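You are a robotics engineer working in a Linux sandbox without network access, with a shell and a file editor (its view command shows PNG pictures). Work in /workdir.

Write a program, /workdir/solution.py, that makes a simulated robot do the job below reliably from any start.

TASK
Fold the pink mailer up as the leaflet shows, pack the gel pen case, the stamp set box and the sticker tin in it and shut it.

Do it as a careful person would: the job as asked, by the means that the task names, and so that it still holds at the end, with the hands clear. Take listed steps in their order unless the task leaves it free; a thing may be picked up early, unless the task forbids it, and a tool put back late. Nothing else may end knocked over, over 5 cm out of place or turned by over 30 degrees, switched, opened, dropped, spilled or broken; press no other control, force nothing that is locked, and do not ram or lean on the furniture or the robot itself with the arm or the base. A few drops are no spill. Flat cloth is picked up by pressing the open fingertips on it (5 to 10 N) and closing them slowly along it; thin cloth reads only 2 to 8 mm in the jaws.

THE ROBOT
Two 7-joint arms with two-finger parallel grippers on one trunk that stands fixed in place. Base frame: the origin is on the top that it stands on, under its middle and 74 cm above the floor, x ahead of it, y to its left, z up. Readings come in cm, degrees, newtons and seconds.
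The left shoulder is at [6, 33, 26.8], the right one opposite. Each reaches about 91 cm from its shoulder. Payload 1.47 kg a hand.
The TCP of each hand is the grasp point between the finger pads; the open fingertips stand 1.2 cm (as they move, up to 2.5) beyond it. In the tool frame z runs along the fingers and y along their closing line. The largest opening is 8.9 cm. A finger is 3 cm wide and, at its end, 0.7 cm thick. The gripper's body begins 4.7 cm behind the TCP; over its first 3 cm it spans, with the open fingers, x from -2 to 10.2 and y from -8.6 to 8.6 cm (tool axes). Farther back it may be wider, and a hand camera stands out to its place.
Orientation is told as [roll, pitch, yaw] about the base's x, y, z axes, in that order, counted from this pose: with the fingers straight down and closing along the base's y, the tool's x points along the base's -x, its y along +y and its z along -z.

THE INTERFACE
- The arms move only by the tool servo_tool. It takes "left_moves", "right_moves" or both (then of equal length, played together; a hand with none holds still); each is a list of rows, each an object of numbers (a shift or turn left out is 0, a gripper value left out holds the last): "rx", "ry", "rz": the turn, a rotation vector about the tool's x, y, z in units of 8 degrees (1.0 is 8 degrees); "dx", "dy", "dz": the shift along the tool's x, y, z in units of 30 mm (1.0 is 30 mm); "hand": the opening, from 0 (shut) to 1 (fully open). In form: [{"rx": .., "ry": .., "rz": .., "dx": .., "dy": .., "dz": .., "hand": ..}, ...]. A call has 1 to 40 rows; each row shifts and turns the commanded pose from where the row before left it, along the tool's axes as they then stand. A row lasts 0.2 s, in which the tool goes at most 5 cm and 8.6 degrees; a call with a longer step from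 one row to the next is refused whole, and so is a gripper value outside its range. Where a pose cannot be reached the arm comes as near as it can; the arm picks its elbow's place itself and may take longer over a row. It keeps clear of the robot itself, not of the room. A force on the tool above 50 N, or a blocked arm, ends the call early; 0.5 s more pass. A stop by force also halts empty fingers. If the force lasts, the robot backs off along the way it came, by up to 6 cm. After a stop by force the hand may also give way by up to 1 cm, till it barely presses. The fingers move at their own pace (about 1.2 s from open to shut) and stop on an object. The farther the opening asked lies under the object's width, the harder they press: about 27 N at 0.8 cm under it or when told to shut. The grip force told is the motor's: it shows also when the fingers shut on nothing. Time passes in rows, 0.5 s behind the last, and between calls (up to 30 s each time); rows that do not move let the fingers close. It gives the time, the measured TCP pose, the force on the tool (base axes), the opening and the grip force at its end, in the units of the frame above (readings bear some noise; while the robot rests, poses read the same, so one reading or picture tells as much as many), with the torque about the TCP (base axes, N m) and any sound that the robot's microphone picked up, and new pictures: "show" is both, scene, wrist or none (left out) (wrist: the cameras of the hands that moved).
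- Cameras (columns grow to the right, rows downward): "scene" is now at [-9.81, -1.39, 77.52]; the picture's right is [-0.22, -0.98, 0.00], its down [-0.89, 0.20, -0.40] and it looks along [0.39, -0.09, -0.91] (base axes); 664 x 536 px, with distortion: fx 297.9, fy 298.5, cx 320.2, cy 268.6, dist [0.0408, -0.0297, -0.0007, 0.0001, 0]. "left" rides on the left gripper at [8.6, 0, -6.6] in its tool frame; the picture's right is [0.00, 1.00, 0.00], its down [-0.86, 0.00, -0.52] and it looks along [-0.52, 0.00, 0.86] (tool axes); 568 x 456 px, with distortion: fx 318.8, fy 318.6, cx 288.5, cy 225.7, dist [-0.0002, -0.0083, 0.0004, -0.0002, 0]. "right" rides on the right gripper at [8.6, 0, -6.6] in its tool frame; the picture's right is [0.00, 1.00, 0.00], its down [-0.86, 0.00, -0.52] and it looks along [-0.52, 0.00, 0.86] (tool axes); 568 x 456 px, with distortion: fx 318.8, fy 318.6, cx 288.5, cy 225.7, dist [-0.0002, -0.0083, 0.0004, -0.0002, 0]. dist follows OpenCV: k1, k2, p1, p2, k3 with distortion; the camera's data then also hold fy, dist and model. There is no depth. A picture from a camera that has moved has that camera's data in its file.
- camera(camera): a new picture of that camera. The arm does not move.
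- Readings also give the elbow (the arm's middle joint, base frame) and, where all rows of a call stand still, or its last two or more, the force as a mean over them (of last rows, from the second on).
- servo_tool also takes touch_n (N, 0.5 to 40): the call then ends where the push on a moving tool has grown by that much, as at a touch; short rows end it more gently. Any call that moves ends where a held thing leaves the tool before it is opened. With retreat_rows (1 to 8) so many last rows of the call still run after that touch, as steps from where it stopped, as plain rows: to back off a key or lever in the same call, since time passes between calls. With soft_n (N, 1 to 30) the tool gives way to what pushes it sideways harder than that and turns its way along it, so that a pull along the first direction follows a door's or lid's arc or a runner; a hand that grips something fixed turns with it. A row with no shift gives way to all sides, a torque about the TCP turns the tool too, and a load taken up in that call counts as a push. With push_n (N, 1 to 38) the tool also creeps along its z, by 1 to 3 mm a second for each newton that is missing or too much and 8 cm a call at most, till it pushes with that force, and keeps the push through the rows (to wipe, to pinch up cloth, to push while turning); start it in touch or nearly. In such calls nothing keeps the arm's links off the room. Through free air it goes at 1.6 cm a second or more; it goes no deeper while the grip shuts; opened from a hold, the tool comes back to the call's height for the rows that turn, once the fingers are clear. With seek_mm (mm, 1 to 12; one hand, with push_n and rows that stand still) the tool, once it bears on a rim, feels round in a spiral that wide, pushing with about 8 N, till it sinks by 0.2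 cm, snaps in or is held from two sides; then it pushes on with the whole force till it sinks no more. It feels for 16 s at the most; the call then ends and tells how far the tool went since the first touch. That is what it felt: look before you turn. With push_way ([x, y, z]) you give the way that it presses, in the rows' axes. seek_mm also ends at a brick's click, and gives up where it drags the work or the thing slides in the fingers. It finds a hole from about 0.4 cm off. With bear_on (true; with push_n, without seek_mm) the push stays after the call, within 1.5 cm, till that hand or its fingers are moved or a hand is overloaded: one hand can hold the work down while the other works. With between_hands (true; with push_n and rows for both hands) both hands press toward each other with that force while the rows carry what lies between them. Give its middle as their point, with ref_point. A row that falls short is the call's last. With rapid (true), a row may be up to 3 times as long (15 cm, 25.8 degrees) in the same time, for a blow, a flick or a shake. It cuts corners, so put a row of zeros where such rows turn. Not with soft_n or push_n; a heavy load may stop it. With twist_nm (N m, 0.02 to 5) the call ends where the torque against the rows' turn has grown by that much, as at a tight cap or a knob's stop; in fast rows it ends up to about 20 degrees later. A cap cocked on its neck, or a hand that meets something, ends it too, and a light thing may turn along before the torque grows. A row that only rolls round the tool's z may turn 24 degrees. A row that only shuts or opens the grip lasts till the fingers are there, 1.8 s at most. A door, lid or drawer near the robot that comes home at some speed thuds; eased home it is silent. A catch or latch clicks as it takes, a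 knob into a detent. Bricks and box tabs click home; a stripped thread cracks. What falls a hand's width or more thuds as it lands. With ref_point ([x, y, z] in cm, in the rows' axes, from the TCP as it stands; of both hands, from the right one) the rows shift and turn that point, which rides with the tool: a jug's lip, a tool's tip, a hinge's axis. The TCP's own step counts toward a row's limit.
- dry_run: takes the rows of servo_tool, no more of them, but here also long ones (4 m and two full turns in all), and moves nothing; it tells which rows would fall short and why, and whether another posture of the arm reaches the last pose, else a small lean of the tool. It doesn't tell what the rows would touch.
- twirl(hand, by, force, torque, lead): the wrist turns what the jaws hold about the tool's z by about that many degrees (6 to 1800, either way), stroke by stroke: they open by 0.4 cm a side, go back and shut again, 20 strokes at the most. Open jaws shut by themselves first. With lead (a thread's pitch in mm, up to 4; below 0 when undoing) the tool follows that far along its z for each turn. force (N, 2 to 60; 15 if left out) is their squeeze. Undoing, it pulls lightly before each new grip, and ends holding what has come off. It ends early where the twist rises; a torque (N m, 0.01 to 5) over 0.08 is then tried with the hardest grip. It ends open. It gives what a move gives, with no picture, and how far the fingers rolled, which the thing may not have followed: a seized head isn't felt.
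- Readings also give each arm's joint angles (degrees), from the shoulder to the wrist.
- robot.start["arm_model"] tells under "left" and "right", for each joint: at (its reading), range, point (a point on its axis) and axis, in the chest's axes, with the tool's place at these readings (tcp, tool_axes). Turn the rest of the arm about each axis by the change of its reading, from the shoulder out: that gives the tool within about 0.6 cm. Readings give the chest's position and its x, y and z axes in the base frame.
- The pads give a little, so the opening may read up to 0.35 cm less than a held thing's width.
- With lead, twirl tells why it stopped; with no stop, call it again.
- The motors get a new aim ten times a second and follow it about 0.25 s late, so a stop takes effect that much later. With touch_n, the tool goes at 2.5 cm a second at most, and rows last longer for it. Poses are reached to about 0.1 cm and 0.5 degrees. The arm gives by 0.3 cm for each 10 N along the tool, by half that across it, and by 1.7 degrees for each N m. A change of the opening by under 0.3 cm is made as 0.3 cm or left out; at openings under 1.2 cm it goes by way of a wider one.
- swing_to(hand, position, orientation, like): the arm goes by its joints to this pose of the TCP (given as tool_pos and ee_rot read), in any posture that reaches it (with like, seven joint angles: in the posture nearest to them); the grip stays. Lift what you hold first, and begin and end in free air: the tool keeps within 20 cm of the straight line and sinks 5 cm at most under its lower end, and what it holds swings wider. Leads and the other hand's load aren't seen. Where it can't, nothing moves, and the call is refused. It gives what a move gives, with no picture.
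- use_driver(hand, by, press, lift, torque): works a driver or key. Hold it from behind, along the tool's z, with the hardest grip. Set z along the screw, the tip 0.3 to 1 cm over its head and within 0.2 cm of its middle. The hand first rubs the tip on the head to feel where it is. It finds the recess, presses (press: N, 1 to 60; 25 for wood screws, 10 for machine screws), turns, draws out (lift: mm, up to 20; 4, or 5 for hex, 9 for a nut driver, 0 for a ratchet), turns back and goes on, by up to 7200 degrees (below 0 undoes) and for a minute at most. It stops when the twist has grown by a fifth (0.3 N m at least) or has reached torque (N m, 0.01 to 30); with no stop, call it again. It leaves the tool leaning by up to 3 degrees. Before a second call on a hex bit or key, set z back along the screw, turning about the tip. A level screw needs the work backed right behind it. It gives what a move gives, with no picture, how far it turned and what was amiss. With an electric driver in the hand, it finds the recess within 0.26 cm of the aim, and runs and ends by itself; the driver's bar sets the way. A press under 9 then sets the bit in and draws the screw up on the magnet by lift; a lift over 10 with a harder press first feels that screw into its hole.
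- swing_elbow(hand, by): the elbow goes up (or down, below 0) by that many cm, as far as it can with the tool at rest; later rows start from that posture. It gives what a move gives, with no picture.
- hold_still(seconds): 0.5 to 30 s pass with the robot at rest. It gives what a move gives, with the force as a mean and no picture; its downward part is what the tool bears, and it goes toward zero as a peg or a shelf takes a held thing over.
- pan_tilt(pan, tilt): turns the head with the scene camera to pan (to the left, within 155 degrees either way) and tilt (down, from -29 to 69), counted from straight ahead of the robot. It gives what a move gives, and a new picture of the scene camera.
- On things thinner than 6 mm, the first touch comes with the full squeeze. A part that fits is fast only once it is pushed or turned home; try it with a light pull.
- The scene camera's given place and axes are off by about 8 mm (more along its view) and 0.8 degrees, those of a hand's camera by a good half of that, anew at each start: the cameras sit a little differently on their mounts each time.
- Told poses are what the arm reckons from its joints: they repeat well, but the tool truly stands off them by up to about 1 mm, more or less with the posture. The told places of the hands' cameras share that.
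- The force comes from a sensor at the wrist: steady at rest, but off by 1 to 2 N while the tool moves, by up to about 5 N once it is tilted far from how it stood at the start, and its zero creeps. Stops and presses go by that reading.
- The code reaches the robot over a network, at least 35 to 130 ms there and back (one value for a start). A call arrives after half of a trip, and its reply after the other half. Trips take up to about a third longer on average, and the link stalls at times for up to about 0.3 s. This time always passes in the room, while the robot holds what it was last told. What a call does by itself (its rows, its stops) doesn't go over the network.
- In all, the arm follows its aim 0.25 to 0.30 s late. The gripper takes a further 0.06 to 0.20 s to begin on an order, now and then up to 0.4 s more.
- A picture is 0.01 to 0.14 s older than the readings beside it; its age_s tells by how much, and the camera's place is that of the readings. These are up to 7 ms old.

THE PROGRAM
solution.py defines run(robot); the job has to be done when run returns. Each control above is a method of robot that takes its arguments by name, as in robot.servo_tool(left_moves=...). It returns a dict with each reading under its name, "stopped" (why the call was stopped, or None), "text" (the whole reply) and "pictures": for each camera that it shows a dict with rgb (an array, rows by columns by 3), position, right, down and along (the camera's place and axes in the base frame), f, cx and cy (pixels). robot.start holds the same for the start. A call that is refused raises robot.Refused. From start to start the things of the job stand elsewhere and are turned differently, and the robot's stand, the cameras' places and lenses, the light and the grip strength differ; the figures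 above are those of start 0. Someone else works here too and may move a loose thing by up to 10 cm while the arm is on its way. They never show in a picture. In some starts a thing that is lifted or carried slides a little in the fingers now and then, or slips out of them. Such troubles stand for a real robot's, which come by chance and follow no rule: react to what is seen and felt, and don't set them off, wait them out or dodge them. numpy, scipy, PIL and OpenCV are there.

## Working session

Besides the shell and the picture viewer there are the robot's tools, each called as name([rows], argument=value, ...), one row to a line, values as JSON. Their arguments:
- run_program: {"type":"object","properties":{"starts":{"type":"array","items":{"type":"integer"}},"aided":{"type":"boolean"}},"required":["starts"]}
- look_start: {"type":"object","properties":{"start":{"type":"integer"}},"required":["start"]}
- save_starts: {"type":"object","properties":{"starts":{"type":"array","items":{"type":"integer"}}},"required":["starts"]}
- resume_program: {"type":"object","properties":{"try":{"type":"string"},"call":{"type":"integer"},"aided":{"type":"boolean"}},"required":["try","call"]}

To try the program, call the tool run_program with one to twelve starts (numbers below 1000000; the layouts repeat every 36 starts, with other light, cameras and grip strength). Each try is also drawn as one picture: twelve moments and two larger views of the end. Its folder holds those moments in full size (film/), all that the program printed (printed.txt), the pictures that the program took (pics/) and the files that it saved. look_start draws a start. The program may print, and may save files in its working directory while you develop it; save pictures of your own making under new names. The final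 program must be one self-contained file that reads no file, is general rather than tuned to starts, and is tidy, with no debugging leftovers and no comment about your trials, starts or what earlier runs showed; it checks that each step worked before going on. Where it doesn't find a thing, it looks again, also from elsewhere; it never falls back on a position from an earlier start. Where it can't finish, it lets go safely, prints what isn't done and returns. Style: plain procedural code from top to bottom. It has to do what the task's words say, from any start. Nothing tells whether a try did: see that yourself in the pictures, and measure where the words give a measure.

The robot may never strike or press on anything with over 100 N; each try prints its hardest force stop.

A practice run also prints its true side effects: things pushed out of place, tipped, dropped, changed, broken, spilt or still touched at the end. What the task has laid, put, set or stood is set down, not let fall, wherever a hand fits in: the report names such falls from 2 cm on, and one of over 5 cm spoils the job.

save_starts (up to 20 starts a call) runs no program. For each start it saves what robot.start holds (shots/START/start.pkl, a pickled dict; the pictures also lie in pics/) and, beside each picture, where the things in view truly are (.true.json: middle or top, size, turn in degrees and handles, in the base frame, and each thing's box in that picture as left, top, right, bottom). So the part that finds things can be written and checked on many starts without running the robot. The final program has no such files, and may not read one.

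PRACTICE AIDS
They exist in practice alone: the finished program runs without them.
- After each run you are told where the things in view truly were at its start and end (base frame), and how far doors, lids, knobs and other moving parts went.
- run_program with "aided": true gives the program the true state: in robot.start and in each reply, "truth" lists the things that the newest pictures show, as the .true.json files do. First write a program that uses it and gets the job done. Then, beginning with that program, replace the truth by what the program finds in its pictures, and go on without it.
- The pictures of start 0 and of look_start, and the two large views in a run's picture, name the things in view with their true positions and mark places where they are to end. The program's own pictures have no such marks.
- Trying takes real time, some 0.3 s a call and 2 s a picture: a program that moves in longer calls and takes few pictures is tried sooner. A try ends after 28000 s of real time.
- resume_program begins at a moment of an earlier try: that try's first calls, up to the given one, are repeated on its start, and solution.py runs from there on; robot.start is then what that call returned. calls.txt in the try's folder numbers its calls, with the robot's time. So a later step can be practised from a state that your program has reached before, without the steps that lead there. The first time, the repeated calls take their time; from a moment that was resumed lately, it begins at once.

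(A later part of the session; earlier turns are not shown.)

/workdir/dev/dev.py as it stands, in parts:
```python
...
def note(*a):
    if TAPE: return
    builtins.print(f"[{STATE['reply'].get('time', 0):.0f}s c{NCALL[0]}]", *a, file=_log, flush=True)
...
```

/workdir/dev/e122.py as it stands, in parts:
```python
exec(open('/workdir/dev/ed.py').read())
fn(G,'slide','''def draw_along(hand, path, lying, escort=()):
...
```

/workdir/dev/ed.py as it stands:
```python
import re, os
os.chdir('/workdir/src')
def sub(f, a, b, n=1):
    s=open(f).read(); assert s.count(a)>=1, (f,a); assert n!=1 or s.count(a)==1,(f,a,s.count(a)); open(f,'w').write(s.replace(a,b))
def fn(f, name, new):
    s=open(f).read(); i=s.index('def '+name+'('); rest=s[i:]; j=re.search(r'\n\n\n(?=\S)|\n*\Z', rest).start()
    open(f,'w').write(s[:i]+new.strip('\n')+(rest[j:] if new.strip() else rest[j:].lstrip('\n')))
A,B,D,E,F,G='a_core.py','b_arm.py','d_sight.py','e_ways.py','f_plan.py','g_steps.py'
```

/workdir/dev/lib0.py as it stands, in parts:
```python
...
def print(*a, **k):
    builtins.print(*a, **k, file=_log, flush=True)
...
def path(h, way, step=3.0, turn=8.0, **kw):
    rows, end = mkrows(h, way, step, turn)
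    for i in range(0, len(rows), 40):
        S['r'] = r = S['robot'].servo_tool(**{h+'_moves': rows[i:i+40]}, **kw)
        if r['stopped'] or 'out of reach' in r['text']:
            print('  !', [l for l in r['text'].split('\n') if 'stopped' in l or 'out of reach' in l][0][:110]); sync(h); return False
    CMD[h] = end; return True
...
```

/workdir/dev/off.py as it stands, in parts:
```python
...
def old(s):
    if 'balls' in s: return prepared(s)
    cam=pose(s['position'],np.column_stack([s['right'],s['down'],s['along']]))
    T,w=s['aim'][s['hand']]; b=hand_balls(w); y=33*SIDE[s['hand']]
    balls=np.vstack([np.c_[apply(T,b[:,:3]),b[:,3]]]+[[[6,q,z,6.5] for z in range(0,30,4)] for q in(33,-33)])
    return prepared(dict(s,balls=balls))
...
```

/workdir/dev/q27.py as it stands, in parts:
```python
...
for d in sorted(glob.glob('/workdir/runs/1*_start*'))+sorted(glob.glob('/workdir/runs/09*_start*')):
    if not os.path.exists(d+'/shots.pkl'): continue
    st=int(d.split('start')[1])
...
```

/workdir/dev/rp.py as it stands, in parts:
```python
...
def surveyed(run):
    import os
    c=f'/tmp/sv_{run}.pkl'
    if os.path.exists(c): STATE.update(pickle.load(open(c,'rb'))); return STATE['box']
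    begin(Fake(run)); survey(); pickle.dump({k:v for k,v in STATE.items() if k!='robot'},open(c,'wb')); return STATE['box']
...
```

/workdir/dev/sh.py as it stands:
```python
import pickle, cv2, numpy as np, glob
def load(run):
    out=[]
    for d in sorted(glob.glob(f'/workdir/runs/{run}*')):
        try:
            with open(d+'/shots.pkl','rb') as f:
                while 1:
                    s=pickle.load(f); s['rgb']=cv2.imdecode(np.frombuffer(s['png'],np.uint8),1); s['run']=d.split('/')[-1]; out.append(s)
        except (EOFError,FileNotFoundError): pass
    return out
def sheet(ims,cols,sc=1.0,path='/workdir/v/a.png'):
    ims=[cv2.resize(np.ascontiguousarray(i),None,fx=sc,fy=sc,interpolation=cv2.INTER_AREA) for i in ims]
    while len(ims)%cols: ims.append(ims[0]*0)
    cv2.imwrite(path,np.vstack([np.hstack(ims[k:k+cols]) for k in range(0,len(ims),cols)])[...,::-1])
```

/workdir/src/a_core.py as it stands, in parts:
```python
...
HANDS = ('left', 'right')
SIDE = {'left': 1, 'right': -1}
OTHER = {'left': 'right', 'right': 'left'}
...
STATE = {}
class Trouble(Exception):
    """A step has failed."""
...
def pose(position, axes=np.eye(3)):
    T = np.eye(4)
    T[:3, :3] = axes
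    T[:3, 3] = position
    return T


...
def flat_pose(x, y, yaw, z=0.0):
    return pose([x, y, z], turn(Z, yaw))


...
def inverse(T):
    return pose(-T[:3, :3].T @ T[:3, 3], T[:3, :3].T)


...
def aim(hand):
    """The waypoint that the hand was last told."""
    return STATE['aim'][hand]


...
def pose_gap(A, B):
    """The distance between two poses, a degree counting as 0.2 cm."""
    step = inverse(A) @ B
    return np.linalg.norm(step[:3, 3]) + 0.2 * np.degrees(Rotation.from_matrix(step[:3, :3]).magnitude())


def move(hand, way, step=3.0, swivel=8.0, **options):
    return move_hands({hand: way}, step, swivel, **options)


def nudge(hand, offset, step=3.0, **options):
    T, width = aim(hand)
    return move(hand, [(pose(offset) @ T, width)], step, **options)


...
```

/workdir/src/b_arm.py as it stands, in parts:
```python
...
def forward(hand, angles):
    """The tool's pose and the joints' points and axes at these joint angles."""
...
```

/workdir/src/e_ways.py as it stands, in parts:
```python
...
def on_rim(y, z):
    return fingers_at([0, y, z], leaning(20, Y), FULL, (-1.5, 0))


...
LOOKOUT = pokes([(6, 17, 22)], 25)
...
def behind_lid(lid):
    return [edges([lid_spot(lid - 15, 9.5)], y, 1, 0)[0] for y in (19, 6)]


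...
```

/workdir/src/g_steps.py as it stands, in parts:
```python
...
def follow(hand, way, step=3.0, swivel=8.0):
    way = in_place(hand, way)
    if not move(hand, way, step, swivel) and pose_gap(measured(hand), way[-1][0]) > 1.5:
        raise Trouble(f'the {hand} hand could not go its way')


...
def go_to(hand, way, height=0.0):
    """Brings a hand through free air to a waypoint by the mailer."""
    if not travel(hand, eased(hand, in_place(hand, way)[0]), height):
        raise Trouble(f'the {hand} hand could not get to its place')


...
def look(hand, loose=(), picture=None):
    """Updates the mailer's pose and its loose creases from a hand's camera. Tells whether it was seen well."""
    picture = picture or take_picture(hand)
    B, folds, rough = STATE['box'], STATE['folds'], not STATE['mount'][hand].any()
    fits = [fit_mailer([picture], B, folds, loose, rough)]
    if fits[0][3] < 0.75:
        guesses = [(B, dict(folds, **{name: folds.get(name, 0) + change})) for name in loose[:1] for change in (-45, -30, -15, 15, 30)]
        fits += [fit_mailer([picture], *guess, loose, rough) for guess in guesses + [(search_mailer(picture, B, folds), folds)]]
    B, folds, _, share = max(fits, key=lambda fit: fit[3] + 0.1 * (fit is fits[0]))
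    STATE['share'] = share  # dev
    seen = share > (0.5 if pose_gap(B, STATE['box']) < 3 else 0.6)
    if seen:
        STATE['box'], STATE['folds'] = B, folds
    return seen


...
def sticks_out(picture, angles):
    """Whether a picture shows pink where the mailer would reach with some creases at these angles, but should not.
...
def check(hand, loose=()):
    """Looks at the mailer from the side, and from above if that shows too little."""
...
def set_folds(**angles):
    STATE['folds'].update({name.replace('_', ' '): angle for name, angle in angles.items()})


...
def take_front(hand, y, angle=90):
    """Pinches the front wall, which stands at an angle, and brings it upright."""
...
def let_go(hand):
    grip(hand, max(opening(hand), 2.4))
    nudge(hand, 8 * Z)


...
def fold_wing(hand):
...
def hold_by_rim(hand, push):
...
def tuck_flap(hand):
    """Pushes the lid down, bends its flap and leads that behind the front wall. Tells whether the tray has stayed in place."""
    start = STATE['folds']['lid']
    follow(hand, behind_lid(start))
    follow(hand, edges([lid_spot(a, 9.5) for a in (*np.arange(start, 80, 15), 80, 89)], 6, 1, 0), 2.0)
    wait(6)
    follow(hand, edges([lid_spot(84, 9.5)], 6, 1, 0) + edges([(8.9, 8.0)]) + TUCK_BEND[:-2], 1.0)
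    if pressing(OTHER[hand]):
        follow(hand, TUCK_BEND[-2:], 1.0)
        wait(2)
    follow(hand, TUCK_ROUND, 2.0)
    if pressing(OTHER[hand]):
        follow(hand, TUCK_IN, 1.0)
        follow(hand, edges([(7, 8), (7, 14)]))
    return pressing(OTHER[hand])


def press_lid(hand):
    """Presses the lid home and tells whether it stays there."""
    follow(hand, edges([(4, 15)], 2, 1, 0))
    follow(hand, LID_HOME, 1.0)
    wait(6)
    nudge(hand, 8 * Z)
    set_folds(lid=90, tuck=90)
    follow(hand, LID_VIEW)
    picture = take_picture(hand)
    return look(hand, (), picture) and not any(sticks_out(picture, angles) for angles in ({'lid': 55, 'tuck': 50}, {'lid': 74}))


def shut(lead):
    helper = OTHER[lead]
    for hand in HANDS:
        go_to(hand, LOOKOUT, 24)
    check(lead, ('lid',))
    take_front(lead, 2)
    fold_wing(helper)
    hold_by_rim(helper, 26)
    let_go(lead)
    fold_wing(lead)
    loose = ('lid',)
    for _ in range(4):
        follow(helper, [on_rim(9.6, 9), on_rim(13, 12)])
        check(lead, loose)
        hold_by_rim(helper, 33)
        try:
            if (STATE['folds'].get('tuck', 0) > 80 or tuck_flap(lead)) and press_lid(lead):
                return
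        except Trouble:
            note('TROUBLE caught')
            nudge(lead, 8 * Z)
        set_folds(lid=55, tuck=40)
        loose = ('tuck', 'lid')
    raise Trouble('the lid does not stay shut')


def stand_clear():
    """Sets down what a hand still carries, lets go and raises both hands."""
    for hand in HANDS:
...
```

```bash
cd /workdir; cat src/b_arm.py; sed -n 1,249p src/a_core.py | grep -n "def \|^[A-Z_, ]* = "
```

```text
# ---------------------------------------------------------------- the arms' reach

UPPER_ARM, FOREARM = 29.8, 35.1
SHORTEST, UPRIGHT_SHORTEST, LONGEST = 14.5, 11.5, 62.0


def load_arms(start):
    chest = pose(start['chest position'], np.array(start['chest axes']).T)
    STATE['arms'] = {}
    for hand in HANDS:
        model = start['arm_model'][hand]
        axes = np.array([unit(a) for a in model['axis']]) @ chest[:3, :3].T
        cross = np.array([np.cross(np.eye(3), a) for a in axes])
        tool = chest @ pose(model['tcp'], Rotation.from_matrix(np.array(model['tool_axes']).T).as_matrix())
        STATE['arms'][hand] = dict(at=np.array(model['at']), range=np.array(model['range']), axes=axes, cross=cross,
                                   cross2=cross @ cross, points=apply(chest, model['point']), tool=tool)


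def forward(hand, angles):
    """The tool's pose and the joints' points and axes at these joint angles."""
    arm = STATE['arms'][hand]
    change = np.radians(angles - arm['at'])[:, None, None]
    turns = np.eye(3) + np.sin(change) * arm['cross'] + (1 - np.cos(change)) * arm['cross2']
    R, p, points, axes = np.eye(3), np.zeros(3), np.empty((7, 3)), np.empty((7, 3))
    for i in range(7):
        points[i], axes[i] = R @ arm['points'][i] + p, R @ arm['axes'][i]
        R = R @ turns[i]
        p = points[i] - R @ arm['points'][i]
    return pose(p, R) @ arm['tool'], points, axes


def solve_joints(hand, T, angles, rounds=40, settle=0):
    """Joint angles near the given ones that reach a pose, or None. The first `settle` rounds also ease the posture."""
    low, high = (STATE['arms'][hand]['range'] + [4, -4]).T
    for k in range(rounds):
        now, points, axes = forward(hand, angles)
        error = np.r_[T[:3, 3] - now[:3, 3], 25 * cv2.Rodrigues(T[:3, :3] @ now[:3, :3].T)[0].ravel()]
        size = np.linalg.norm(error)
        if size < 0.1 and k >= settle:
            return angles
        J = np.vstack([np.cross(axes, now[:3, 3] - points).T, 25 * axes.T])
        J_inv = J.T @ np.linalg.inv(J @ J.T + 2.0 * np.eye(6))
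        change = J_inv @ error * min(1, 12 / (size + 1e-9))
        if k < settle:
            ease = -0.3 * ((2 * angles - low - high) / (high - low)) ** 5 - np.radians(angles) * [0, 0, 0.1, 0, 0.03, 0, 0]
            change += ease - J_inv @ (J @ ease)
        angles = np.clip(angles + np.degrees(change), low, high)
    return None


def strain(hand, angles):
    low, high = STATE['arms'][hand]['range'].T
    return np.sum(((2 * angles - low - high) / (high - low)) ** 6) + np.radians(angles) ** 2 @ [0, 0, 0.3, 0, 0.05, 0, 0]


def posture_for(hand, T):
    """Easy joint angles for a pose, or None."""
    arm = STATE['arms'][hand]
    wrist = apply(T, [0, 0, -25]) - arm['points'][0]
    bearing = np.degrees(np.arctan2(wrist[1], wrist[0])) * np.sign(arm['axes'][0][2])
    found = []
    for twist, bend in ((0, 70), (70, 70), (-70, 70), (0, -20)):
        for roll in (-100, 100):
            found.append(solve_joints(hand, T, np.array([bearing, 10, 0, 90, twist, bend, roll], float), 60, 35))
    return min((angles for angles in found if angles is not None), key=lambda angles: strain(hand, angles), default=None)


def swing(hand, waypoint):
    """Goes by the joints to a waypoint in free air, in an easy posture."""
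    T, width = waypoint
    angles = posture_for(hand, T)
    if angles is None:
        note('no posture', hand, T[:3, 3])
        return False
    orientation = Rotation.from_matrix(T[:3, :3] @ TOOL_DOWN).as_euler('xyz', degrees=True)
    try:
        take_reply(STATE['robot'].swing_to(hand=hand, position=T[:3, 3].tolist(), orientation=orientation.tolist(), like=angles.tolist()))
    except STATE['robot'].Refused as why:
        note('swing refused', hand, why)
        return False
    if STATE['reply']['stopped'] or pose_gap(measured(hand), T) > 1.0:
        note('swing stopped', STATE['reply']['stopped'])
        take_measured_aim(hand)
        return False
    STATE['aim'][hand] = T, aim(hand)[1]
    return True


def untwist(hand):
    """Where a free arm has wound itself into a strained posture, swings it into an easy one, high over the table."""
    here, now = aim(hand), strain(hand, joints(hand))
    if now < 0.2:
        return
    above = eased(hand, (shift(z=max(40 - here[0][2, 3], 0)) @ here[0], here[1]))
    angles = posture_for(hand, above[0])
    if angles is not None and strain(hand, angles) < 0.8 * now - 0.1:
        note('untwist', hand, joints(hand).round(), angles.round())
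        move(hand, [above], 4.5)
        swing(hand, above)
        move(hand, [here], 4.5)


def shoulder(hand):
    return STATE['arms'][hand]['points'][0]


def to_wrist(hand, T):
    """The line from the shoulder to the middle of the wrist, for one pose of the tool or for many."""
    z = T[..., :3, 2]
    line = T[..., :3, 3] - 26.9 * z - shoulder(hand)
    across = line - np.sum(line * z, axis=-1, keepdims=True) * z
    return line - 7.6 * across / np.linalg.norm(across, axis=-1, keepdims=True)


def stretch(hand, T):
    return np.linalg.norm(to_wrist(hand, T), axis=-1)


def elbow_sticks_out(hand, T):
    """Whether the raised elbow would get so far from the table's front edge that it could meet a wall behind the table."""
    line, length = to_wrist(hand, T), stretch(hand, T)
    rise = np.arcsin(line[2] / length) + np.arccos(np.clip((UPPER_ARM ** 2 + length ** 2 - FOREARM ** 2) / (2 * UPPER_ARM * length), -1, 1))
    elbow = shoulder(hand) + UPPER_ARM * np.cos(rise) * unit(line * [1, 1, 0])
    return np.cos(rise) < 0 and room('table', elbow) > max(72, room('table', shoulder(hand)) + 12)


def wrist_roll(hand, T):
    """How far the camera's side is turned from the way that the arm points."""
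    out = T[..., :2, 3] - 26.9 * T[..., :2, 2] - shoulder(hand)[:2]
    return (np.degrees(np.arctan2(T[..., 1, 0], T[..., 0, 0]) - np.arctan2(out[..., 1], out[..., 0])) + 180) % 360 - 180


def eased(hand, waypoint):
    """The waypoint, with the wrist leaning towards the shoulder as far as the arm's length asks, or away from it for the elbow's sake."""
    T, width = waypoint
    tips = apply(T, [0, 0, tip_length(width)])
    for _ in range(90):
        lean = 0.5 if stretch(hand, T) > LONGEST else -0.5 * elbow_sticks_out(hand, T)
        if not lean:
            break
        T = about(tips, unit(np.cross(shoulder(hand) - tips, T[:3, 2])), lean) @ T
    return T, width


def polar(hand, T, roll):
    """A pose as seen from the shoulder: bearing, distance, height, the camera's roll (near the given one) and the lean."""
    x, y, z = T[:3, 3] - shoulder(hand) * [1, 1, 0]
    bearing = np.degrees(np.arctan2(y, x))
    axis = np.cross(-Z, T[:3, 2])
    lean = axis / np.sinc(np.arccos(np.clip(-T[2, 2], -1, 1)) / np.pi)
    heading = yaw_of(Rotation.from_rotvec(-lean).as_matrix() @ T[:3, :3])
    return np.array([bearing, np.hypot(x, y), z, roll + (heading - bearing - roll + 180) % 360 - 180, *lean[:2]])


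def round_shoulder(hand, start, end, height=0.0):
    """A way between two waypoints that goes round the shoulder, no lower than a height."""
    roll = wrist_roll(hand, start[0])
    if abs(roll) > 120 and pose_gap(start[0], measured(hand)) < 3:
        roll = SIDE[hand] * joints(hand)[6]
    ends = np.array([polar(hand, start[0], roll), polar(hand, end[0], wrist_roll(hand, end[0]))])
    ends[:, 2] = np.maximum(ends[:, 2], height)
    count = 2 + int(np.max(np.abs(ends[1] - ends[0])[:4] / [12, 12, 12, 30]))
    way = []
    for bearing, distance, z, roll, *lean in np.linspace(*ends, count):
        axes = Rotation.from_rotvec([*lean, 0]).as_matrix() @ turn(Z, bearing + roll + 180) @ TOOL_DOWN
        way.append(eased(hand, (pose(shoulder(hand) * [1, 1, 0] + [distance * cos(bearing), distance * sin(bearing), z], axes), end[1])))
    return way + [end] if pose_gap(way[-1][0], end[0]) > 0.1 else way


def travel(hand, waypoint, height=0.0, step=4.5, carrying=False):
    """Takes a hand through free air to a waypoint, no lower than a height on the way."""
    way = round_shoulder(hand, aim(hand), waypoint, height)
    if move(hand, way, step, 8.4, carrying=carrying):
        return True
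    above = max(way[-2:], key=lambda w: w[0][2, 3]) if height else waypoint
    return not STATE['reply']['stopped'] and swing(hand, above) and move(hand, [waypoint], step, carrying=carrying)


def hand_balls(width):
    """Balls (middle in the tool's frame, radius) that cover a hand and its wrist."""
    tip = tip_length(width)
    fingers = [(x, s * (width / 2 + y), tip - z, r) for s in (1, -1)
               for x, y, z, r in ((0.8, 0.3, 0.7, 1.0), (-0.8, 0.3, 0.7, 1.0), (0, 0.6, 2.2, 1.7), (0, 1.0, 4.2, 1.8), (0, 2.6, 6.3, 2.0))]
    return np.array(fingers + [(0, 0, -6.5, 2.8), (0, 4.5, -7.5, 2.4), (0, -4.5, -7.5, 2.4), (8.8, 0, -6.8, 3.0), (6, 0, -10, 3.0),
                               (-3.5, 0, -10.6, 3.0), (0, 0, -11.5, 5.0), (0, 0, -17, 4.8), (0, 0, -22, 4.8), (0, 0, -27, 5.2)])


def robot_balls(hand):
    """Balls in the base frame that cover an arm as it stands."""
    balls = hand_balls(opening(hand))
    _, points, _ = forward(hand, joints(hand))
    chain = [points[0] * [1, 1, 0], points[0], points[3], points[5], points[6]]
    links = [np.r_[p, 6.5] for a, b in zip(chain, chain[1:]) for p in np.linspace(a, b, 8)]
    return np.vstack([np.c_[apply(measured(hand), balls[:, :3]), balls[:, 3]], links])


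10:HANDS = ('left', 'right')
11:SIDE = {'left': 1, 'right': -1}
12:OTHER = {'left': 'right', 'right': 'left'}
13:X, Y, Z = np.eye(3)
14:FULL = 8.88
15:TOOL_DOWN = np.diag([-1.0, 1.0, -1.0])
16:STATE = {}
25:def sin(a):
29:def cos(a):
33:def unit(v):
37:def turn(axis, angle):
41:def pose(position, axes=np.eye(3)):
42:    T = np.eye(4)
48:def shift(x=0.0, y=0.0, z=0.0):
52:def about(point, axis, angle):
54:    R = turn(axis, angle)
58:def flat_pose(x, y, yaw, z=0.0):
62:def yaw_of(T):
66:def apply(T, points):
70:def carried(frames, points):
75:def inverse(T):
79:def tool_axes(wrist_side, camera_side):
86:def tip_length(width):
91:def fingers_at(point, axes, width=0.0, spot=(0.0, 0.0)):
96:def placed(T, waypoints):
102:def measured(hand):
108:def force(hand):
112:def torque(hand):
116:def opening(hand):
120:def joints(hand):
124:def aim(hand):
129:def take_measured_aim(hand):
133:def split_into_rows(ways, step, swivel):
153:def row_between(a, b):
162:def take_reply(reply):
168:def move_hands(ways, step=3.0, swivel=8.0, carrying=False, resumes=3, **options):
199:def pose_gap(A, B):
205:def move(hand, way, step=3.0, swivel=8.0, **options):
209:def nudge(hand, offset, step=3.0, **options):
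214:def grip(hand, width):
226:def wait(seconds):
230:def lag(hand):
235:def press_down(hand, push, give=0.0):
```

View /workdir/runs/121_start802457/film/11_619s.png

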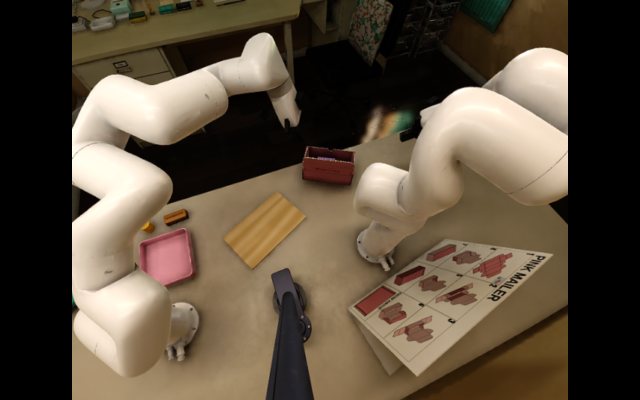

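```bash
cd /workdir; sed -n 160,249p src/a_core.py; sed -n 285,310p runs/121_start802457/calls.txt | cut -c1-260; grep -n "plan\|lead" runs/121_start802457/log.txt; ls -d runs/1[01]*_start* runs/12*_start* | awk -F'start' '{ if ($2%36==17) print }'
```

```text
def take_reply(reply):
    STATE['reply'] = reply
    STATE['clicks'] += sum(line.count('click') for line in reply['text'].splitlines() if line.startswith('heard'))
    return reply


def move_hands(ways, step=3.0, swivel=8.0, carrying=False, resumes=3, **options):
    """Takes one or both hands along their waypoints. Tells whether they got to the end."""
    rows = split_into_rows(ways, step, swivel)
    count = len(next(iter(rows.values())))
    for first in range(0, count, 40):
        moves = {}
        for hand in rows:
            part = [aim(hand)] + rows[hand][first:first + 40]
            moves[hand + '_moves'] = [row_between(a, b) for a, b in zip(part, part[1:])]
            STATE['aim'][hand] = part[-1]
        reply = take_reply(STATE['robot'].servo_tool(**moves, **options))
        if reply['stopped']:
            note('stopped:', reply['stopped'])
            # A stop drops the aims of both hands. One for card that parts from the fingers does no harm.
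            row = re.search(r'row (\d+)', reply['stopped'])
            at = min(first + (int(row.group(1)) if row else 40), count) - 1
            rest = {hand: rows.get(hand, [aim(hand)] * count)[at:] for hand in HANDS}
            for hand in HANDS:
                STATE['aim'][hand] = measured(hand), rest[hand][0][1]
            if carrying or not resumes or 'left the tool' not in reply['stopped']:
                return False
            return move_hands(rest, step, swivel, resumes=resumes - 1, **options)
        astray = any(pose_gap(measured(hand), aim(hand)[0]) > 2.5 + 0.1 * np.linalg.norm(force(hand)) for hand in rows)
        if astray or 'out of reach' in reply['text']:
            for hand in rows:
                note('short:', hand, round(pose_gap(measured(hand), aim(hand)[0]), 1), joints(hand), [l[l.index('can:'):] for l in reply['text'].splitlines() if 'out of reach' in l])
                take_measured_aim(hand)
            return False
    return True


def pose_gap(A, B):
    """The distance between two poses, a degree counting as 0.2 cm."""
    step = inverse(A) @ B
    return np.linalg.norm(step[:3, 3]) + 0.2 * np.degrees(Rotation.from_matrix(step[:3, :3]).magnitude())


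def move(hand, way, step=3.0, swivel=8.0, **options):
    return move_hands({hand: way}, step, swivel, **options)


def nudge(hand, offset, step=3.0, **options):
    T, width = aim(hand)
    return move(hand, [(pose(offset) @ T, width)], step, **options)


def grip(hand, width):
    """Opens or shuts the fingers and gives the opening that they reach."""
    STATE['aim'][hand] = aim(hand)[0], width
    if take_reply(STATE['robot'].servo_tool(**{hand + '_moves': [{'hand': float(width / FULL)}, {'dx': 0.0}]}))['stopped']:
        note('grip stopped', STATE['reply']['stopped'])
        aims = {h: [aim(h)] * 4 for h in HANDS}
        for h in HANDS:
            take_measured_aim(h)
        move_hands(aims)
    return opening(hand)


def wait(seconds):
    take_reply(STATE['robot'].hold_still(seconds=float(seconds)))


def lag(hand):
    """How far a hand stands above the pose that it was told."""
    return measured(hand)[2, 3] - aim(hand)[0][2, 3]


def press_down(hand, push, give=0.0):
    """Lowers a hand that hovers just over something until it bears on it with this force, or as nearly as the arm's give allows.
    It may yield (cm for each newton) to what pushes it sideways."""
    zero = force(hand)
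    nudge(hand, -0.7 * Z, 0.35)
    for _ in range(9):
        felt = force(hand) - zero
        down, aside = np.clip(min((push - felt[2]) / 30, 3.1 - lag(hand)), 0, 0.6), give * felt[:2]
        if down < push / 200 and np.linalg.norm(aside) < 0.12:
            break
        if not nudge(hand, [*aside, -down], 0.3) and 'blocked' in (STATE['reply']['stopped'] or ''):
            return False
    return force(hand)[2] - zero[2] > 0.6 * push


285 511.6 s servo_tool
286 513.0 s servo_tool
287 514.3 s servo_tool
288 518.2 s servo_tool
289 518.3 s camera
290 522.8 s servo_tool
291 527.4 s hold_still
292 530.7 s servo_tool
293 530.8 s camera
294 532.2 s servo_tool
295 534.5 s servo_tool
296 534.6 s camera
297 536.0 s servo_tool
298 537.0 s servo_tool
299 538.2 s servo_tool
300 539.3 s servo_tool
301 540.3 s servo_tool
302 541.4 s servo_tool
303 542.4 s servo_tool
304 543.3 s servo_tool
305 544.1 s servo_tool
306 549.3 s servo_tool
307 550.5 s servo_tool
308 552.6 s servo_tool
309 555.4 s servo_tool
310 557.1 s servo_tool
4:[19s c9] lead right 55 [array([ 34., -48., -35.]), array([ 30., -37., -35.])] (np.float64(1.6), np.float64(0.2))
8:[40s c19] lead right 15 [array([ 29., -41., -36.]), array([ 28., -35., -36.])] (np.float64(1.5), np.float64(0.2))
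13:[52s c30] lead right 1 [array([ 28., -37., -36.])] (np.float64(1.5), np.float64(0.2))
26:[122s c69] plan tuck 11 [array([ 45., -31.,   0.])] (np.float64(1.5), np.float64(0.6))
37:[183s c99] plan inner 3 [array([ 41., -28., -17.])] (np.float64(0.5), np.float64(1.7))
runs/111_start485
runs/113_start521
runs/116_start954413
runs/118_start557
runs/119_start673325
runs/121_start802457
```

```bash
cd /workdir/dev; cat g5.py; cat fz.py; cat tape.py; cat mk.py; ls; sed -n 1,200p dev_*.py 2>/dev/null | head -150
```

```text
from off import *
ims=[]
for a in sys.argv[1:]:
    run,c=a.split(':')
    s=next(s for s in load(run) if s['call']==int(c))
    STATE['mount']=s['mount']; p=old(s); B,F=s['box'],s['guess']
    loose=tuple(k for k in ('back','lid') if k in F)
    r=fit_mailer([p],B,F,loose); print(a,round(r[3],2),{k:round(r[1][k]) for k in loose},{k:round(v) for k,v in s['folds'].items() if abs(v)>1})
    ims.append(overlay(p,r[0],r[1]))
sheet(ims,2)
from tape import *
T=tape(sys.argv[1])
for k in range(int(sys.argv[2]),int(sys.argv[3])+1):
    r=T[k][1]
    if isinstance(r,dict) and 'left_tool_pos' in r: print(k,T[k][0][:3],*[f"{h[0]}{np.round(r[h+'_tool_pos'],2)} F{np.round(r[h+'_wrist_force']).astype(int)} w{r[h+'_gripper_width']:.1f}"+(f" {np.round(r[h+'_joint angles']).astype(int)}" if h in sys.argv[4:] else '') for h in('left','right')])
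import pickle,sys,glob,numpy as np
def tape(run):
    out=[]
    with open(glob.glob(f'/workdir/runs/{run}*/tape.pkl')[0],'rb') as f:
        try:
            while 1: out.append(pickle.load(f))
        except EOFError: return out
if __name__=='__main__':
    T=tape(sys.argv[1]); h=sys.argv[2]; last=None
    for k,(n,r) in enumerate(T):
        if isinstance(r,dict) and int(sys.argv[3])<=k<=int(sys.argv[4]) and h+'_joint angles' in r:
            j=np.round(r[h+'_joint angles']).astype(int)
            if last is None or np.abs(j-last).max()>int(sys.argv[5]): print(k,n[:5],round(r['time']),j,np.round(r[h+'_tool_pos']),np.round(r[h+'_elbow'])); last=j
# mk.py [RUN:CALL] [watch=a,b] [old=f,g] [files] : joins src and dev helpers into solution.py
# old=f,g : keep the replayed run's own source, and take only these functions from src
import sys, glob, re
new = ''.join(open(f).read() for f in sorted(glob.glob('../src/*.py')))
src = new + open('dev.py').read()
for a in sys.argv[1:]:
    if a.startswith('watch='): src += f'WATCH = {tuple(a[6:].split(","))!r}\n'
    elif a.startswith('stop='): src += f'STOP = {a[5:]!r}\n'
    elif a.startswith('old='):
        tail = src[src.rindex('REPLAY = ('):]
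        src = open(glob.glob(f'../runs/{run}*/solution.py')[0]).read() + tail
        for n in a[4:].split(','):
            r = new[new.index(f'def {n}('):]; src += '\n' + r[:re.search(r'\n\n\n(?=\S)|\n*\Z', r).start()] + f'\nif {n!r} in TRACED: _traced({n!r})\n'
    elif ':' in a: run = a.split(':')[0]; src += f'REPLAY = ({run!r}, {a.split(":")[1]})\n'
    else: src += open(a).read()
open('../solution.py', 'w').write(src); compile(src, 'solution.py', 'exec')
clean.py
dev.py
dev0.py
e1.py
e10.py
e11.py
e119.py
e12.py
e120.py
e121.py
e122.py
e13.py
e2.py
e3.py
e4.py
e5.py
e6.py
e7.py
e8.py
e9.py
ed.py
f1.py
f10.py
f11.py
f2.py
f3.py
f4.py
f5.py
f6.py
f7.py
f8.py
f9.py
fz.py
g1.py
g2.py
g3.py
g4.py
g5.py
g6.py
g7.py
geo.py
h1.py
ik1.py
keys.pkl
lay.py
lib0.py
log.txt
lw.sh
m046.pkl
maps.py
mk.py
mock.py
mont.py
off.py
ortho.py
p0.py
p1.py
p2.py
p3.py
q0.py
q1.py
q10.py
q11.py
q12.py
q13.py
q14.py
q15.py
q2.py
q20.py
q21.py
q22.py
q23.py
q24.py
q25.py
q26.py
q27.py
q28.py
q29.py
q3.py
q30.py
q31.py
q32.py
q33.py
q4.py
q40.py
q41.py
q42.py
q43.py
q44.py
q45.py
q46.py
q47.py
q48.py
q49.py
q5.py
q6.py
q7.py
q8.py
q9.py
r1.py
r10.py
r2.py
r3.py
r4.py
r5.py
r6.py
r7.py
r8.py
r9.py
rp.py
sh.py
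sm.py
surveys.pkl
t.py
t1.py
t2.py
t3.py
tape.py
v1.py
w1.py
w2.py
w3.py
x1.py
x2.py
x3.py
x4.py
x5.py
x6.py
x7.py
x8.py
```

```bash
cd /workdir/dev; cat dev.py; cat off.py; cat rp.py
```

```text
import builtins, pickle, time as _time
_log = open('log.txt', 'w')
NCALL = [0]
def note(*a):
    if TAPE: return
    builtins.print(f"[{STATE['reply'].get('time', 0):.0f}s c{NCALL[0]}]", *a, file=_log, flush=True)
TRACED = ('raise_front', 'raise_back', 'fold_ears', 'take_ears', 'roll_side', 'pinch_side', 'take_anew', 'take_front', 'bend_lid_back', 'pack_item', 'shut', 'fold_wing', 'tuck_flap', 'press_lid', 'drag')
LIMIT = 860; REPLAY = None; WATCH = (); TAPE = []; STAGE = ['']
def _pack(out):
    if isinstance(out, dict) and out.get('pictures'):
        return dict(out, pictures={k: dict(p, rgb=cv2.imencode('.png', p['rgb'])[1].tobytes()) for k, p in out['pictures'].items()})
    return out
def _unpack(out):
    if isinstance(out, dict) and out.get('pictures'):
        return dict(out, pictures={k: dict(p, rgb=cv2.imdecode(np.frombuffer(p['rgb'], np.uint8), 1)) for k, p in out['pictures'].items()})
    return out
def _record(n, out):
    with open('tape.pkl', 'ab') as f: pickle.dump((n, out), f)
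class Spy:
    def __init__(s, r): s.r = r; s.Refused = r.Refused; s.start = r.start
    def __getattr__(s, n):
        f = getattr(s.r, n)
        def g(**k):
            while TAPE and TAPE[0][0] == 'peek': _record(*TAPE.pop(0)); NCALL[0] += 1
            NCALL[0] += 1
            if not TAPE and STATE['reply'].get('time', 0) > LIMIT: raise _Stop
            if TAPE:
                m, out = TAPE.pop(0); assert m == n, (m, n, NCALL); _record(m, out); out = _unpack(out)
                if not TAPE: builtins.print('--- live', NCALL[0], STATE['reply']['time'], s.r.start.get('time'), file=_log, flush=True)
                if isinstance(out, str): raise s.Refused(out)
            else:
                try: out = f(**k)
                except s.Refused as why: _record(n, str(why)); raise
                _record(n, _pack(out))
            if n == 'camera': STATE['truth'] = out.get('truth', [])
            return out
        return g
def begin(robot):
    start = robot.start
    if REPLAY:
        import glob
        with open(glob.glob(f'/workdir/runs/{REPLAY[0]}*/tape.pkl')[0], 'rb') as f: TAPE.extend(pickle.load(f) for _ in range(REPLAY[1] + 1))
        start = _unpack(TAPE.pop(0)[1])
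    _record('start', _pack(start))
    STATE.update(robot=Spy(robot), reply=start, clicks=0, folds={}, items={}, pinch=4.0, mount={hand: np.zeros(6) for hand in HANDS}, room={'table': np.zeros(MAP_SIZE)})
    load_arms(start)
    STATE['aim'] = {h: (measured(h), opening(h)) for h in HANDS}
def peek(tag='', camera='scene'):
    if TAPE: return
    NCALL[0] += 1; STATE['truth'] = STATE['robot'].r.camera(camera=camera).get('truth', []); _record('peek', None)
    B = STATE['box']; s = ' ' + tag
    for h in HANDS:
        p = apply(inverse(B) @ measured(h), [0, 0, tip_length(opening(h))]); f = B[:3, :3].T @ force(h)
        s += f' {h[0].upper()}({p[0]:.1f} {p[1]:.1f} {p[2]:.2f} w{opening(h):.1f} F {f[0]:.0f} {f[1]:.0f} {f[2]:.0f})'
    note(s, _off(B), *[f'{_short(k)}={v:.{1 if k in ("front", "back") else 0}f}' for k, v in sorted(true_folds().items()) if abs(v - STATE['folds'].get(k, 0)) > 2.5 or k in ('front', 'back')])
_move_hands = move_hands
def move_hands(ways, *a, **k):
    if TAPE or STAGE[-1] not in WATCH: return _move_hands(ways, *a, **k)
    for targets in zip(*ways.values()):
        ok = _move_hands({h: [t] for h, t in zip(ways, targets)}, *a, **k); peek()
        if not ok: return False
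    return True
def true_folds():
    out = {}
    for t in STATE.get('truth', []):
        if 'now' in t:
            n = t['name'][12:].replace('left', '#').replace('right', 'left').replace('#', 'right')
            for a, b in (('front wall', 'front'), ('back wall', 'back'), ('tuck flap', 'tuck'), ('outer wall', 'outer'), ('inner wall', 'inner'), ('wall top', 'top'), ('lid wing', 'wing')): n = n.replace(a, b)
            out[n] = t['now']
    return out
_short = lambda k: "".join(w[0] for w in k.split()) if " " in k else k
def _off(B, name='pink mailer', turn_=90):
    m = next((t for t in STATE.get('truth', []) if t['name'] == name), None)
    if not m: return '?'
    c = apply(inverse(B), m['centre']); return f"({c[0]:.1f} {c[1]:.1f} z{m['centre'][2]:.1f} y{(m['yaw']-turn_-yaw_of(B)+90)%180-90:.0f} t{m['tilt']})"
def check_item(name, I, off): note('  item fit', round(STATE['fit'], 2), 'off', round(off, 1), 'true at', _off(I, name, 0))
_take = take_picture
def take_picture(hand):
    p = _take(hand); q = {k: v for k, v in p.items() if k not in ('rgb', 'red', 'blue', 'light', 'pink', 'free')}
    import sys; fr = sys._getframe(1); names = []
    while fr and len(names) < 4: names.append(f'{fr.f_code.co_name}'); fr = fr.f_back
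    q.update(png=cv2.imencode('.png', p['rgb'])[1].tobytes(), tag='<'.join(n for n in names if n not in ('look', '_look', 'check')), call=NCALL[0], truth=STATE['truth'], folds=true_folds(), box=STATE.get('box'), guess=dict(STATE['folds']), mount=dict(STATE['mount']))
    with open('shots.pkl', 'ab') as f: pickle.dump(q, f)
    return p
_look = look
def look(hand, loose=(), picture=None):
    before = STATE['box']; ok = _look(hand, loose, picture); d = inverse(before) @ STATE['box']; tf = true_folds()
    note(f"look {hand[0]} {'ok' if ok else 'BAD'} {STATE['share']:.2f} moved({d[0,3]:.1f} {d[1,3]:.1f} {yaw_of(d):.0f})", *[f"{_short(n)}={STATE['folds'].get(n, 0):.0f}" for n in loose], '| true', _off(STATE['box']),
         *[f'{_short(k)}={v:.0f}' for k, v in tf.items() if k in loose or abs(v - STATE['folds'].get(k, 0)) > 4])
    return ok
def _traced(name):
    f = globals()[name]
    def g(*a, **k):
        if name in (STOP or "").split(",") and not TAPE: raise _Stop
        note('==', name, *[x for x in a if isinstance(x, str)]); STAGE.append(name)
        try: return f(*a, **k)
        finally: STAGE.pop()
    globals()[name] = g
for _n in TRACED: 
    if _n in globals(): _traced(_n)
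STOP = None
class _Stop(Exception): pass
_run = run
def run(robot):
    try: _run(robot)
    except _Stop: builtins.print('dev stop')
# offline helpers
import sys, glob, time; sys.path.insert(0,'/workdir/dev')
import numpy as np, cv2
def note(*a): print(*a)
for f in sorted(glob.glob('/workdir/src/*.py')): exec(open(f).read())
from sh import load, sheet
STATE.update(clicks=0,folds={},items={},pinch=4.0,mount={h:np.zeros(6) for h in HANDS})
def old(s):
    if 'balls' in s: return prepared(s)
    cam=pose(s['position'],np.column_stack([s['right'],s['down'],s['along']]))
    T,w=s['aim'][s['hand']]; b=hand_balls(w); y=33*SIDE[s['hand']]
    balls=np.vstack([np.c_[apply(T,b[:,:3]),b[:,3]]]+[[[6,q,z,6.5] for z in range(0,30,4)] for q in(33,-33)])
    return prepared(dict(s,balls=balls))
def tr(s,n='pink mailer'):
    return next((t for t in s['truth'] if t['name']==n),None)
def tbox(s):
    m=tr(s); return flat_pose(*m['centre'][:2],m['yaw']%180-90) if m else None
def err(B,T):
    d=inverse(T)@B; return f'({d[0,3]:5.2f} {d[1,3]:5.2f} {yaw_of(d):4.1f})'
def overlay(p,B,folds,reach=0.4):
    im=p['rgb'].copy(); im[p['free']<.5]=im[p['free']<.5]//2+np.uint8([0,0,70])
    for n,T in panel_poses(folds).items():
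        cv2.polylines(im,[np.clip(project(p,apply(B@T,[(x,y,.15) for x,y in PANELS[n][3]]))*16,-3e4,3e4).astype(np.int32)],True,(0,255,255),1,cv2.LINE_AA,4)
    for e in match_edges(p,B,folds,None,reach)[2]: cv2.circle(im,(int(e[0]+.5),int(e[1]+.5)),1,(255,255,0),-1)
    return im
# replays a run's survey through the present source
from off import *
import pickle
def _unpack(out):
    if isinstance(out, dict) and out.get('pictures'):
        return dict(out, pictures={k: dict(p, rgb=cv2.imdecode(np.frombuffer(p['rgb'], np.uint8), 1)) for k, p in out['pictures'].items()})
    return out
class Fake:
    class Refused(Exception): pass
    def __init__(s,run):
        s.f=open(glob.glob(f'/workdir/runs/{run}*/tape.pkl')[0],'rb'); s.start=_unpack(pickle.load(s.f)[1])
    def __getattr__(s,n):
        def g(**k):
            m,out=pickle.load(s.f); assert m==n,(m,n)
            if isinstance(out,str): raise s.Refused(out)
            return _unpack(out)
        return g
def surveyed(run):
    import os
    c=f'/tmp/sv_{run}.pkl'
    if os.path.exists(c): STATE.update(pickle.load(open(c,'rb'))); return STATE['box']
    begin(Fake(run)); survey(); pickle.dump({k:v for k,v in STATE.items() if k!='robot'},open(c,'wb')); return STATE['box']
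f=lambda B:f'({B[0,3]:3.0f} {B[1,3]:3.0f} {yaw_of(B):3.0f})'
def draw(frames,names=FLAT,path='/workdir/v/a.png'):
    r=STATE['room']; im=np.full(r['table'].shape+(3,),200,np.uint8); im[r['table']<0]=40; im[r['low']<0]=(60,160,220); im[r['tall']<0]=(200,80,80)
    im=cv2.resize(im,None,fx=5,fy=5,interpolation=0)
    px=lambda p:np.round((np.asarray(p)[...,:2]-MAP_CORNER)*5).astype(np.int32)
    sw=im.shape[0]==MAP_SIZE[0]*5
    q=(lambda p:px(p)[...,::-1]) if sw else px
    for x,y,rr in COLUMNS: cv2.circle(im,tuple(map(int,q([x,y]))),int(rr*5),(0,0,0),2)
    for B,nm in frames:
        for n,P in PANELS.items():
            if any(w in n for w in nm): cv2.polylines(im,[np.ascontiguousarray(q(apply(B,[(*p,0) for p in P[3]])))],True,(0,0,255),1)
    cv2.imwrite(path,im[::-1,::-1] if sw else im.transpose(1,0,2)[::-1,::-1])
```

```bash
cd /workdir/dev; cat > e123.py <<'EOF'
exec(open('/workdir/dev/ed.py').read())
sub(G, """    follow(hand, behind_lid(start))
""", """    follow(hand, behind_lid(start))
    set_folds(lid=55, tuck=40)
""")
sub(G, """    return look(hand, (), picture) and not any(sticks_out(picture, angles) for angles in ({'lid': 55, 'tuck': 50}, {'lid': 74}))
""", """    ajar = ({'lid': 74}, {'lid': 55, 'tuck': 50}, {'lid': 20, 'tuck': 20}, {'lid': -20, 'tuck': 0})
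    if look(hand, (), picture) and not any(sticks_out(picture, angles) for angles in ajar):
        return True
    set_folds(lid=55, tuck=40)
    return False


def shift_tray(hand, B):
    \"\"\"Takes the open tray by its front wall and slides it to a pose.\"\"\"
    take_front(hand, 2)
    G = inverse(STATE['box']) @ aim(hand)[0]
    if move(hand, [(B @ G, 0.0)], 1.5, 4.0):
        STATE['box'] = B
    let_go(hand)
    check(hand, ('lid',))
""")
fn(G, 'shut', '''def shut(lead):
    """Folds the lid's wings in and closes it. A tray that has turned is put back; one whose lid the hand
    cannot get behind is turned so that this hand's side comes forward."""
    helper = OTHER[lead]
    for hand in HANDS:
        go_to(hand, LOOKOUT, 24)
    check(lead, ('lid',))
    place = STATE['box']
    take_front(lead, 2)
    fold_wing(helper)
    hold_by_rim(helper, 26)
    let_go(lead)
    fold_wing(lead)
    for _ in range(4):
        follow(helper, [on_rim(9.6, 9), on_rim(13, 12)])
        check(lead, ('tuck', 'lid') if 'tuck' in STATE['folds'] else ('lid',))
        if STATE['folds']['lid'] < 0 and pose_gap(place, STATE['box']) > 2:
            shift_tray(lead, place)
        hold_by_rim(helper, 33)
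        try:
            if (STATE['folds'].get('tuck', 0) > 80 or tuck_flap(lead)) and press_lid(lead):
                return
        except Trouble:
            note('TROUBLE caught')
            nudge(lead, 8 * Z)
            place = place @ flat_pose(0, 0, -15 * SIDE[lead])
    raise Trouble('the lid does not stay shut')
''')
sub(G, """        guesses = [(B, dict(folds, **{name: folds.get(name, 0) + change})) for name in loose[:1] for change in (-45, -30, -15, 15, 30)]
""", """        guesses = [(B, dict(folds, **{name: folds.get(name, 0) + change})) for name in loose[:1] for change in (-45, -30, -15, 15, 30)]
        guesses += [(B, dict(folds, lid=angle, tuck=0)) for angle in (-20, 5, 30) if 'tuck' in loose]
""")
EOF
python3 e123.py; diff ../src_bak_1520/g_steps.py ../src/g_steps.py
cat > q50.py <<'EOF'
from rp import *
import os
for d in sys.argv[1:]:
    run=os.path.basename(d)
    if not os.path.exists(d+'/shots.pkl'): continue
    S=[s for s in load(run) if s['tag'].startswith('press_lid') or '<press_lid' in s['tag']]
    if not S: continue
    STATE.update(clicks=0,folds={},items={},mount={h:np.zeros(6) for h in HANDS})
    try: surveyed(run)
    except Exception as e: print(run,'survey?',repr(e)[:50]); continue
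    for s in S:
        STATE['mount']=s['mount']; p=old(s); STATE['box'],STATE['folds']=s['box'],dict(s['guess'])
        ok=look('right',(),p); out=[]
        import builtins
        globals()['note']=None
        import off
        off.note=lambda *a: out.append(f'{a[2]}/{a[1]}')
        r=[sticks_out(p,a) for a in ({'lid': 74}, {'lid': 55, 'tuck': 50}, {'lid': 20, 'tuck': 20}, {'lid': -20, 'tuck': 0})]
        print(run,ok,round(STATE['share'],2),out,[int(x) for x in r],'true lid',round(s['folds'].get('lid',-999)),flush=True)
EOF
(timeout 250 python3 q50.py ../runs/121_start* ../runs/118_start* > /tmp/a.txt 2>&1 &) ; timeout 250 python3 q50.py ../runs/119_start* ../runs/113_start* > /tmp/b.txt 2>&1; sleep 3; cat /tmp/a.txt /tmp/b.txt | grep -v "^survey\|^  sticks"
```

```text
55a56
>         guesses += [(B, dict(folds, lid=angle, tuck=0)) for angle in (-20, 5, 30) if 'tuck' in loose]
786a788
>     set_folds(lid=55, tuck=40)
809c811,825
<     return look(hand, (), picture) and not any(sticks_out(picture, angles) for angles in ({'lid': 55, 'tuck': 50}, {'lid': 74}))
---
>     ajar = ({'lid': 74}, {'lid': 55, 'tuck': 50}, {'lid': 20, 'tuck': 20}, {'lid': -20, 'tuck': 0})
>     if look(hand, (), picture) and not any(sticks_out(picture, angles) for angles in ajar):
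>         return True
>     set_folds(lid=55, tuck=40)
>     return False
> 
> 
> def shift_tray(hand, B):
>     """Takes the open tray by its front wall and slides it to a pose."""
>     take_front(hand, 2)
>     G = inverse(STATE['box']) @ aim(hand)[0]
>     if move(hand, [(B @ G, 0.0)], 1.5, 4.0):
>         STATE['box'] = B
>     let_go(hand)
>     check(hand, ('lid',))
812a829,830
>     """Folds the lid's wings in and closes it. A tray that has turned is put back; one whose lid the hand
>     cannot get behind is turned so that this hand's side comes forward."""
816a835
>     place = STATE['box']
822d840
<     loose = ('lid',)
825c843,845
<         check(lead, loose)
---
>         check(lead, ('tuck', 'lid') if 'tuck' in STATE['folds'] else ('lid',))
>         if STATE['folds']['lid'] < 0 and pose_gap(place, STATE['box']) > 2:
>             shift_tray(lead, place)
833,834c853
<         set_folds(lid=55, tuck=40)
<         loose = ('tuck', 'lid')
---
>             place = place @ flat_pose(0, 0, -15 * SIDE[lead])
121_start186035 True 0.93 ['0/628', '0/3575', '0/6367', '0/12145'] [0, 0, 0, 0] true lid 91
121_start290478 survey? IndexError('tuple index out of range')
121_start32919 survey? IndexError('tuple index out of range')
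121_start528031 survey? IndexError('tuple index out of range')
121_start566708 survey? IndexError('tuple index out of range')
121_start802457 survey? IndexError('tuple index out of range')
121_start928380 survey? IndexError('tuple index out of range')
118_start121709 survey? IndexError('tuple index out of range')
118_start546 survey? IndexError('tuple index out of range')
118_start553 survey? IndexError('tuple index out of range')
118_start557 survey? IndexError('tuple index out of range')
118_start561 survey? IndexError('tuple index out of range')
118_start563 survey? IndexError('tuple index out of range')
118_start565 survey? IndexError('tuple index out of range')
118_start568 survey? IndexError('tuple index out of range')
119_start139751 True 0.91 ['0/594', '0/4001', '0/6029', '0/15761'] [0, 0, 0, 0] true lid 91
119_start371332 True 0.94 ['0/580', '0/3439', '0/5595', '0/15140'] [0, 0, 0, 0] true lid 91
119_start499500 survey? IndexError('tuple index out of range')
119_start516582 survey? IndexError('tuple index out of range')
119_start559 True 0.94 ['0/27', '0/2293', '0/5406', '0/11899'] [0, 0, 0, 0] true lid 91
119_start589386 True 0.94 ['0/582', '0/3229', '0/6421', '0/10778'] [0, 0, 0, 0] true lid 91
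119_start633948 survey? IndexError('tuple index out of range')
119_start673325 survey? IndexError('tuple index out of range')
119_start723193 survey? IndexError('tuple index out of range')
119_start815836 survey? IndexError('tuple index out of range')
119_start834646 survey? IndexError('tuple index out of range')
119_start962492 survey? IndexError('tuple index out of range')
113_start510 survey? IndexError('tuple index out of range')
113_start511 survey? IndexError('tuple index out of range')
113_start513 survey? IndexError('tuple index out of range')
113_start520 survey? IndexError('tuple index out of range')
113_start521 survey? IndexError('tuple index out of range')
113_start523 survey? IndexError('tuple index out of range')
113_start529 survey? IndexError('tuple index out of range')
113_start533 survey? IndexError('tuple index out of range')
113_start534 True 0.97 ['0/586', '0/3795', '0/6091', '0/14036'] [0, 0, 0, 0] true lid 91
113_start536 survey? IndexError('tuple index out of range')
```

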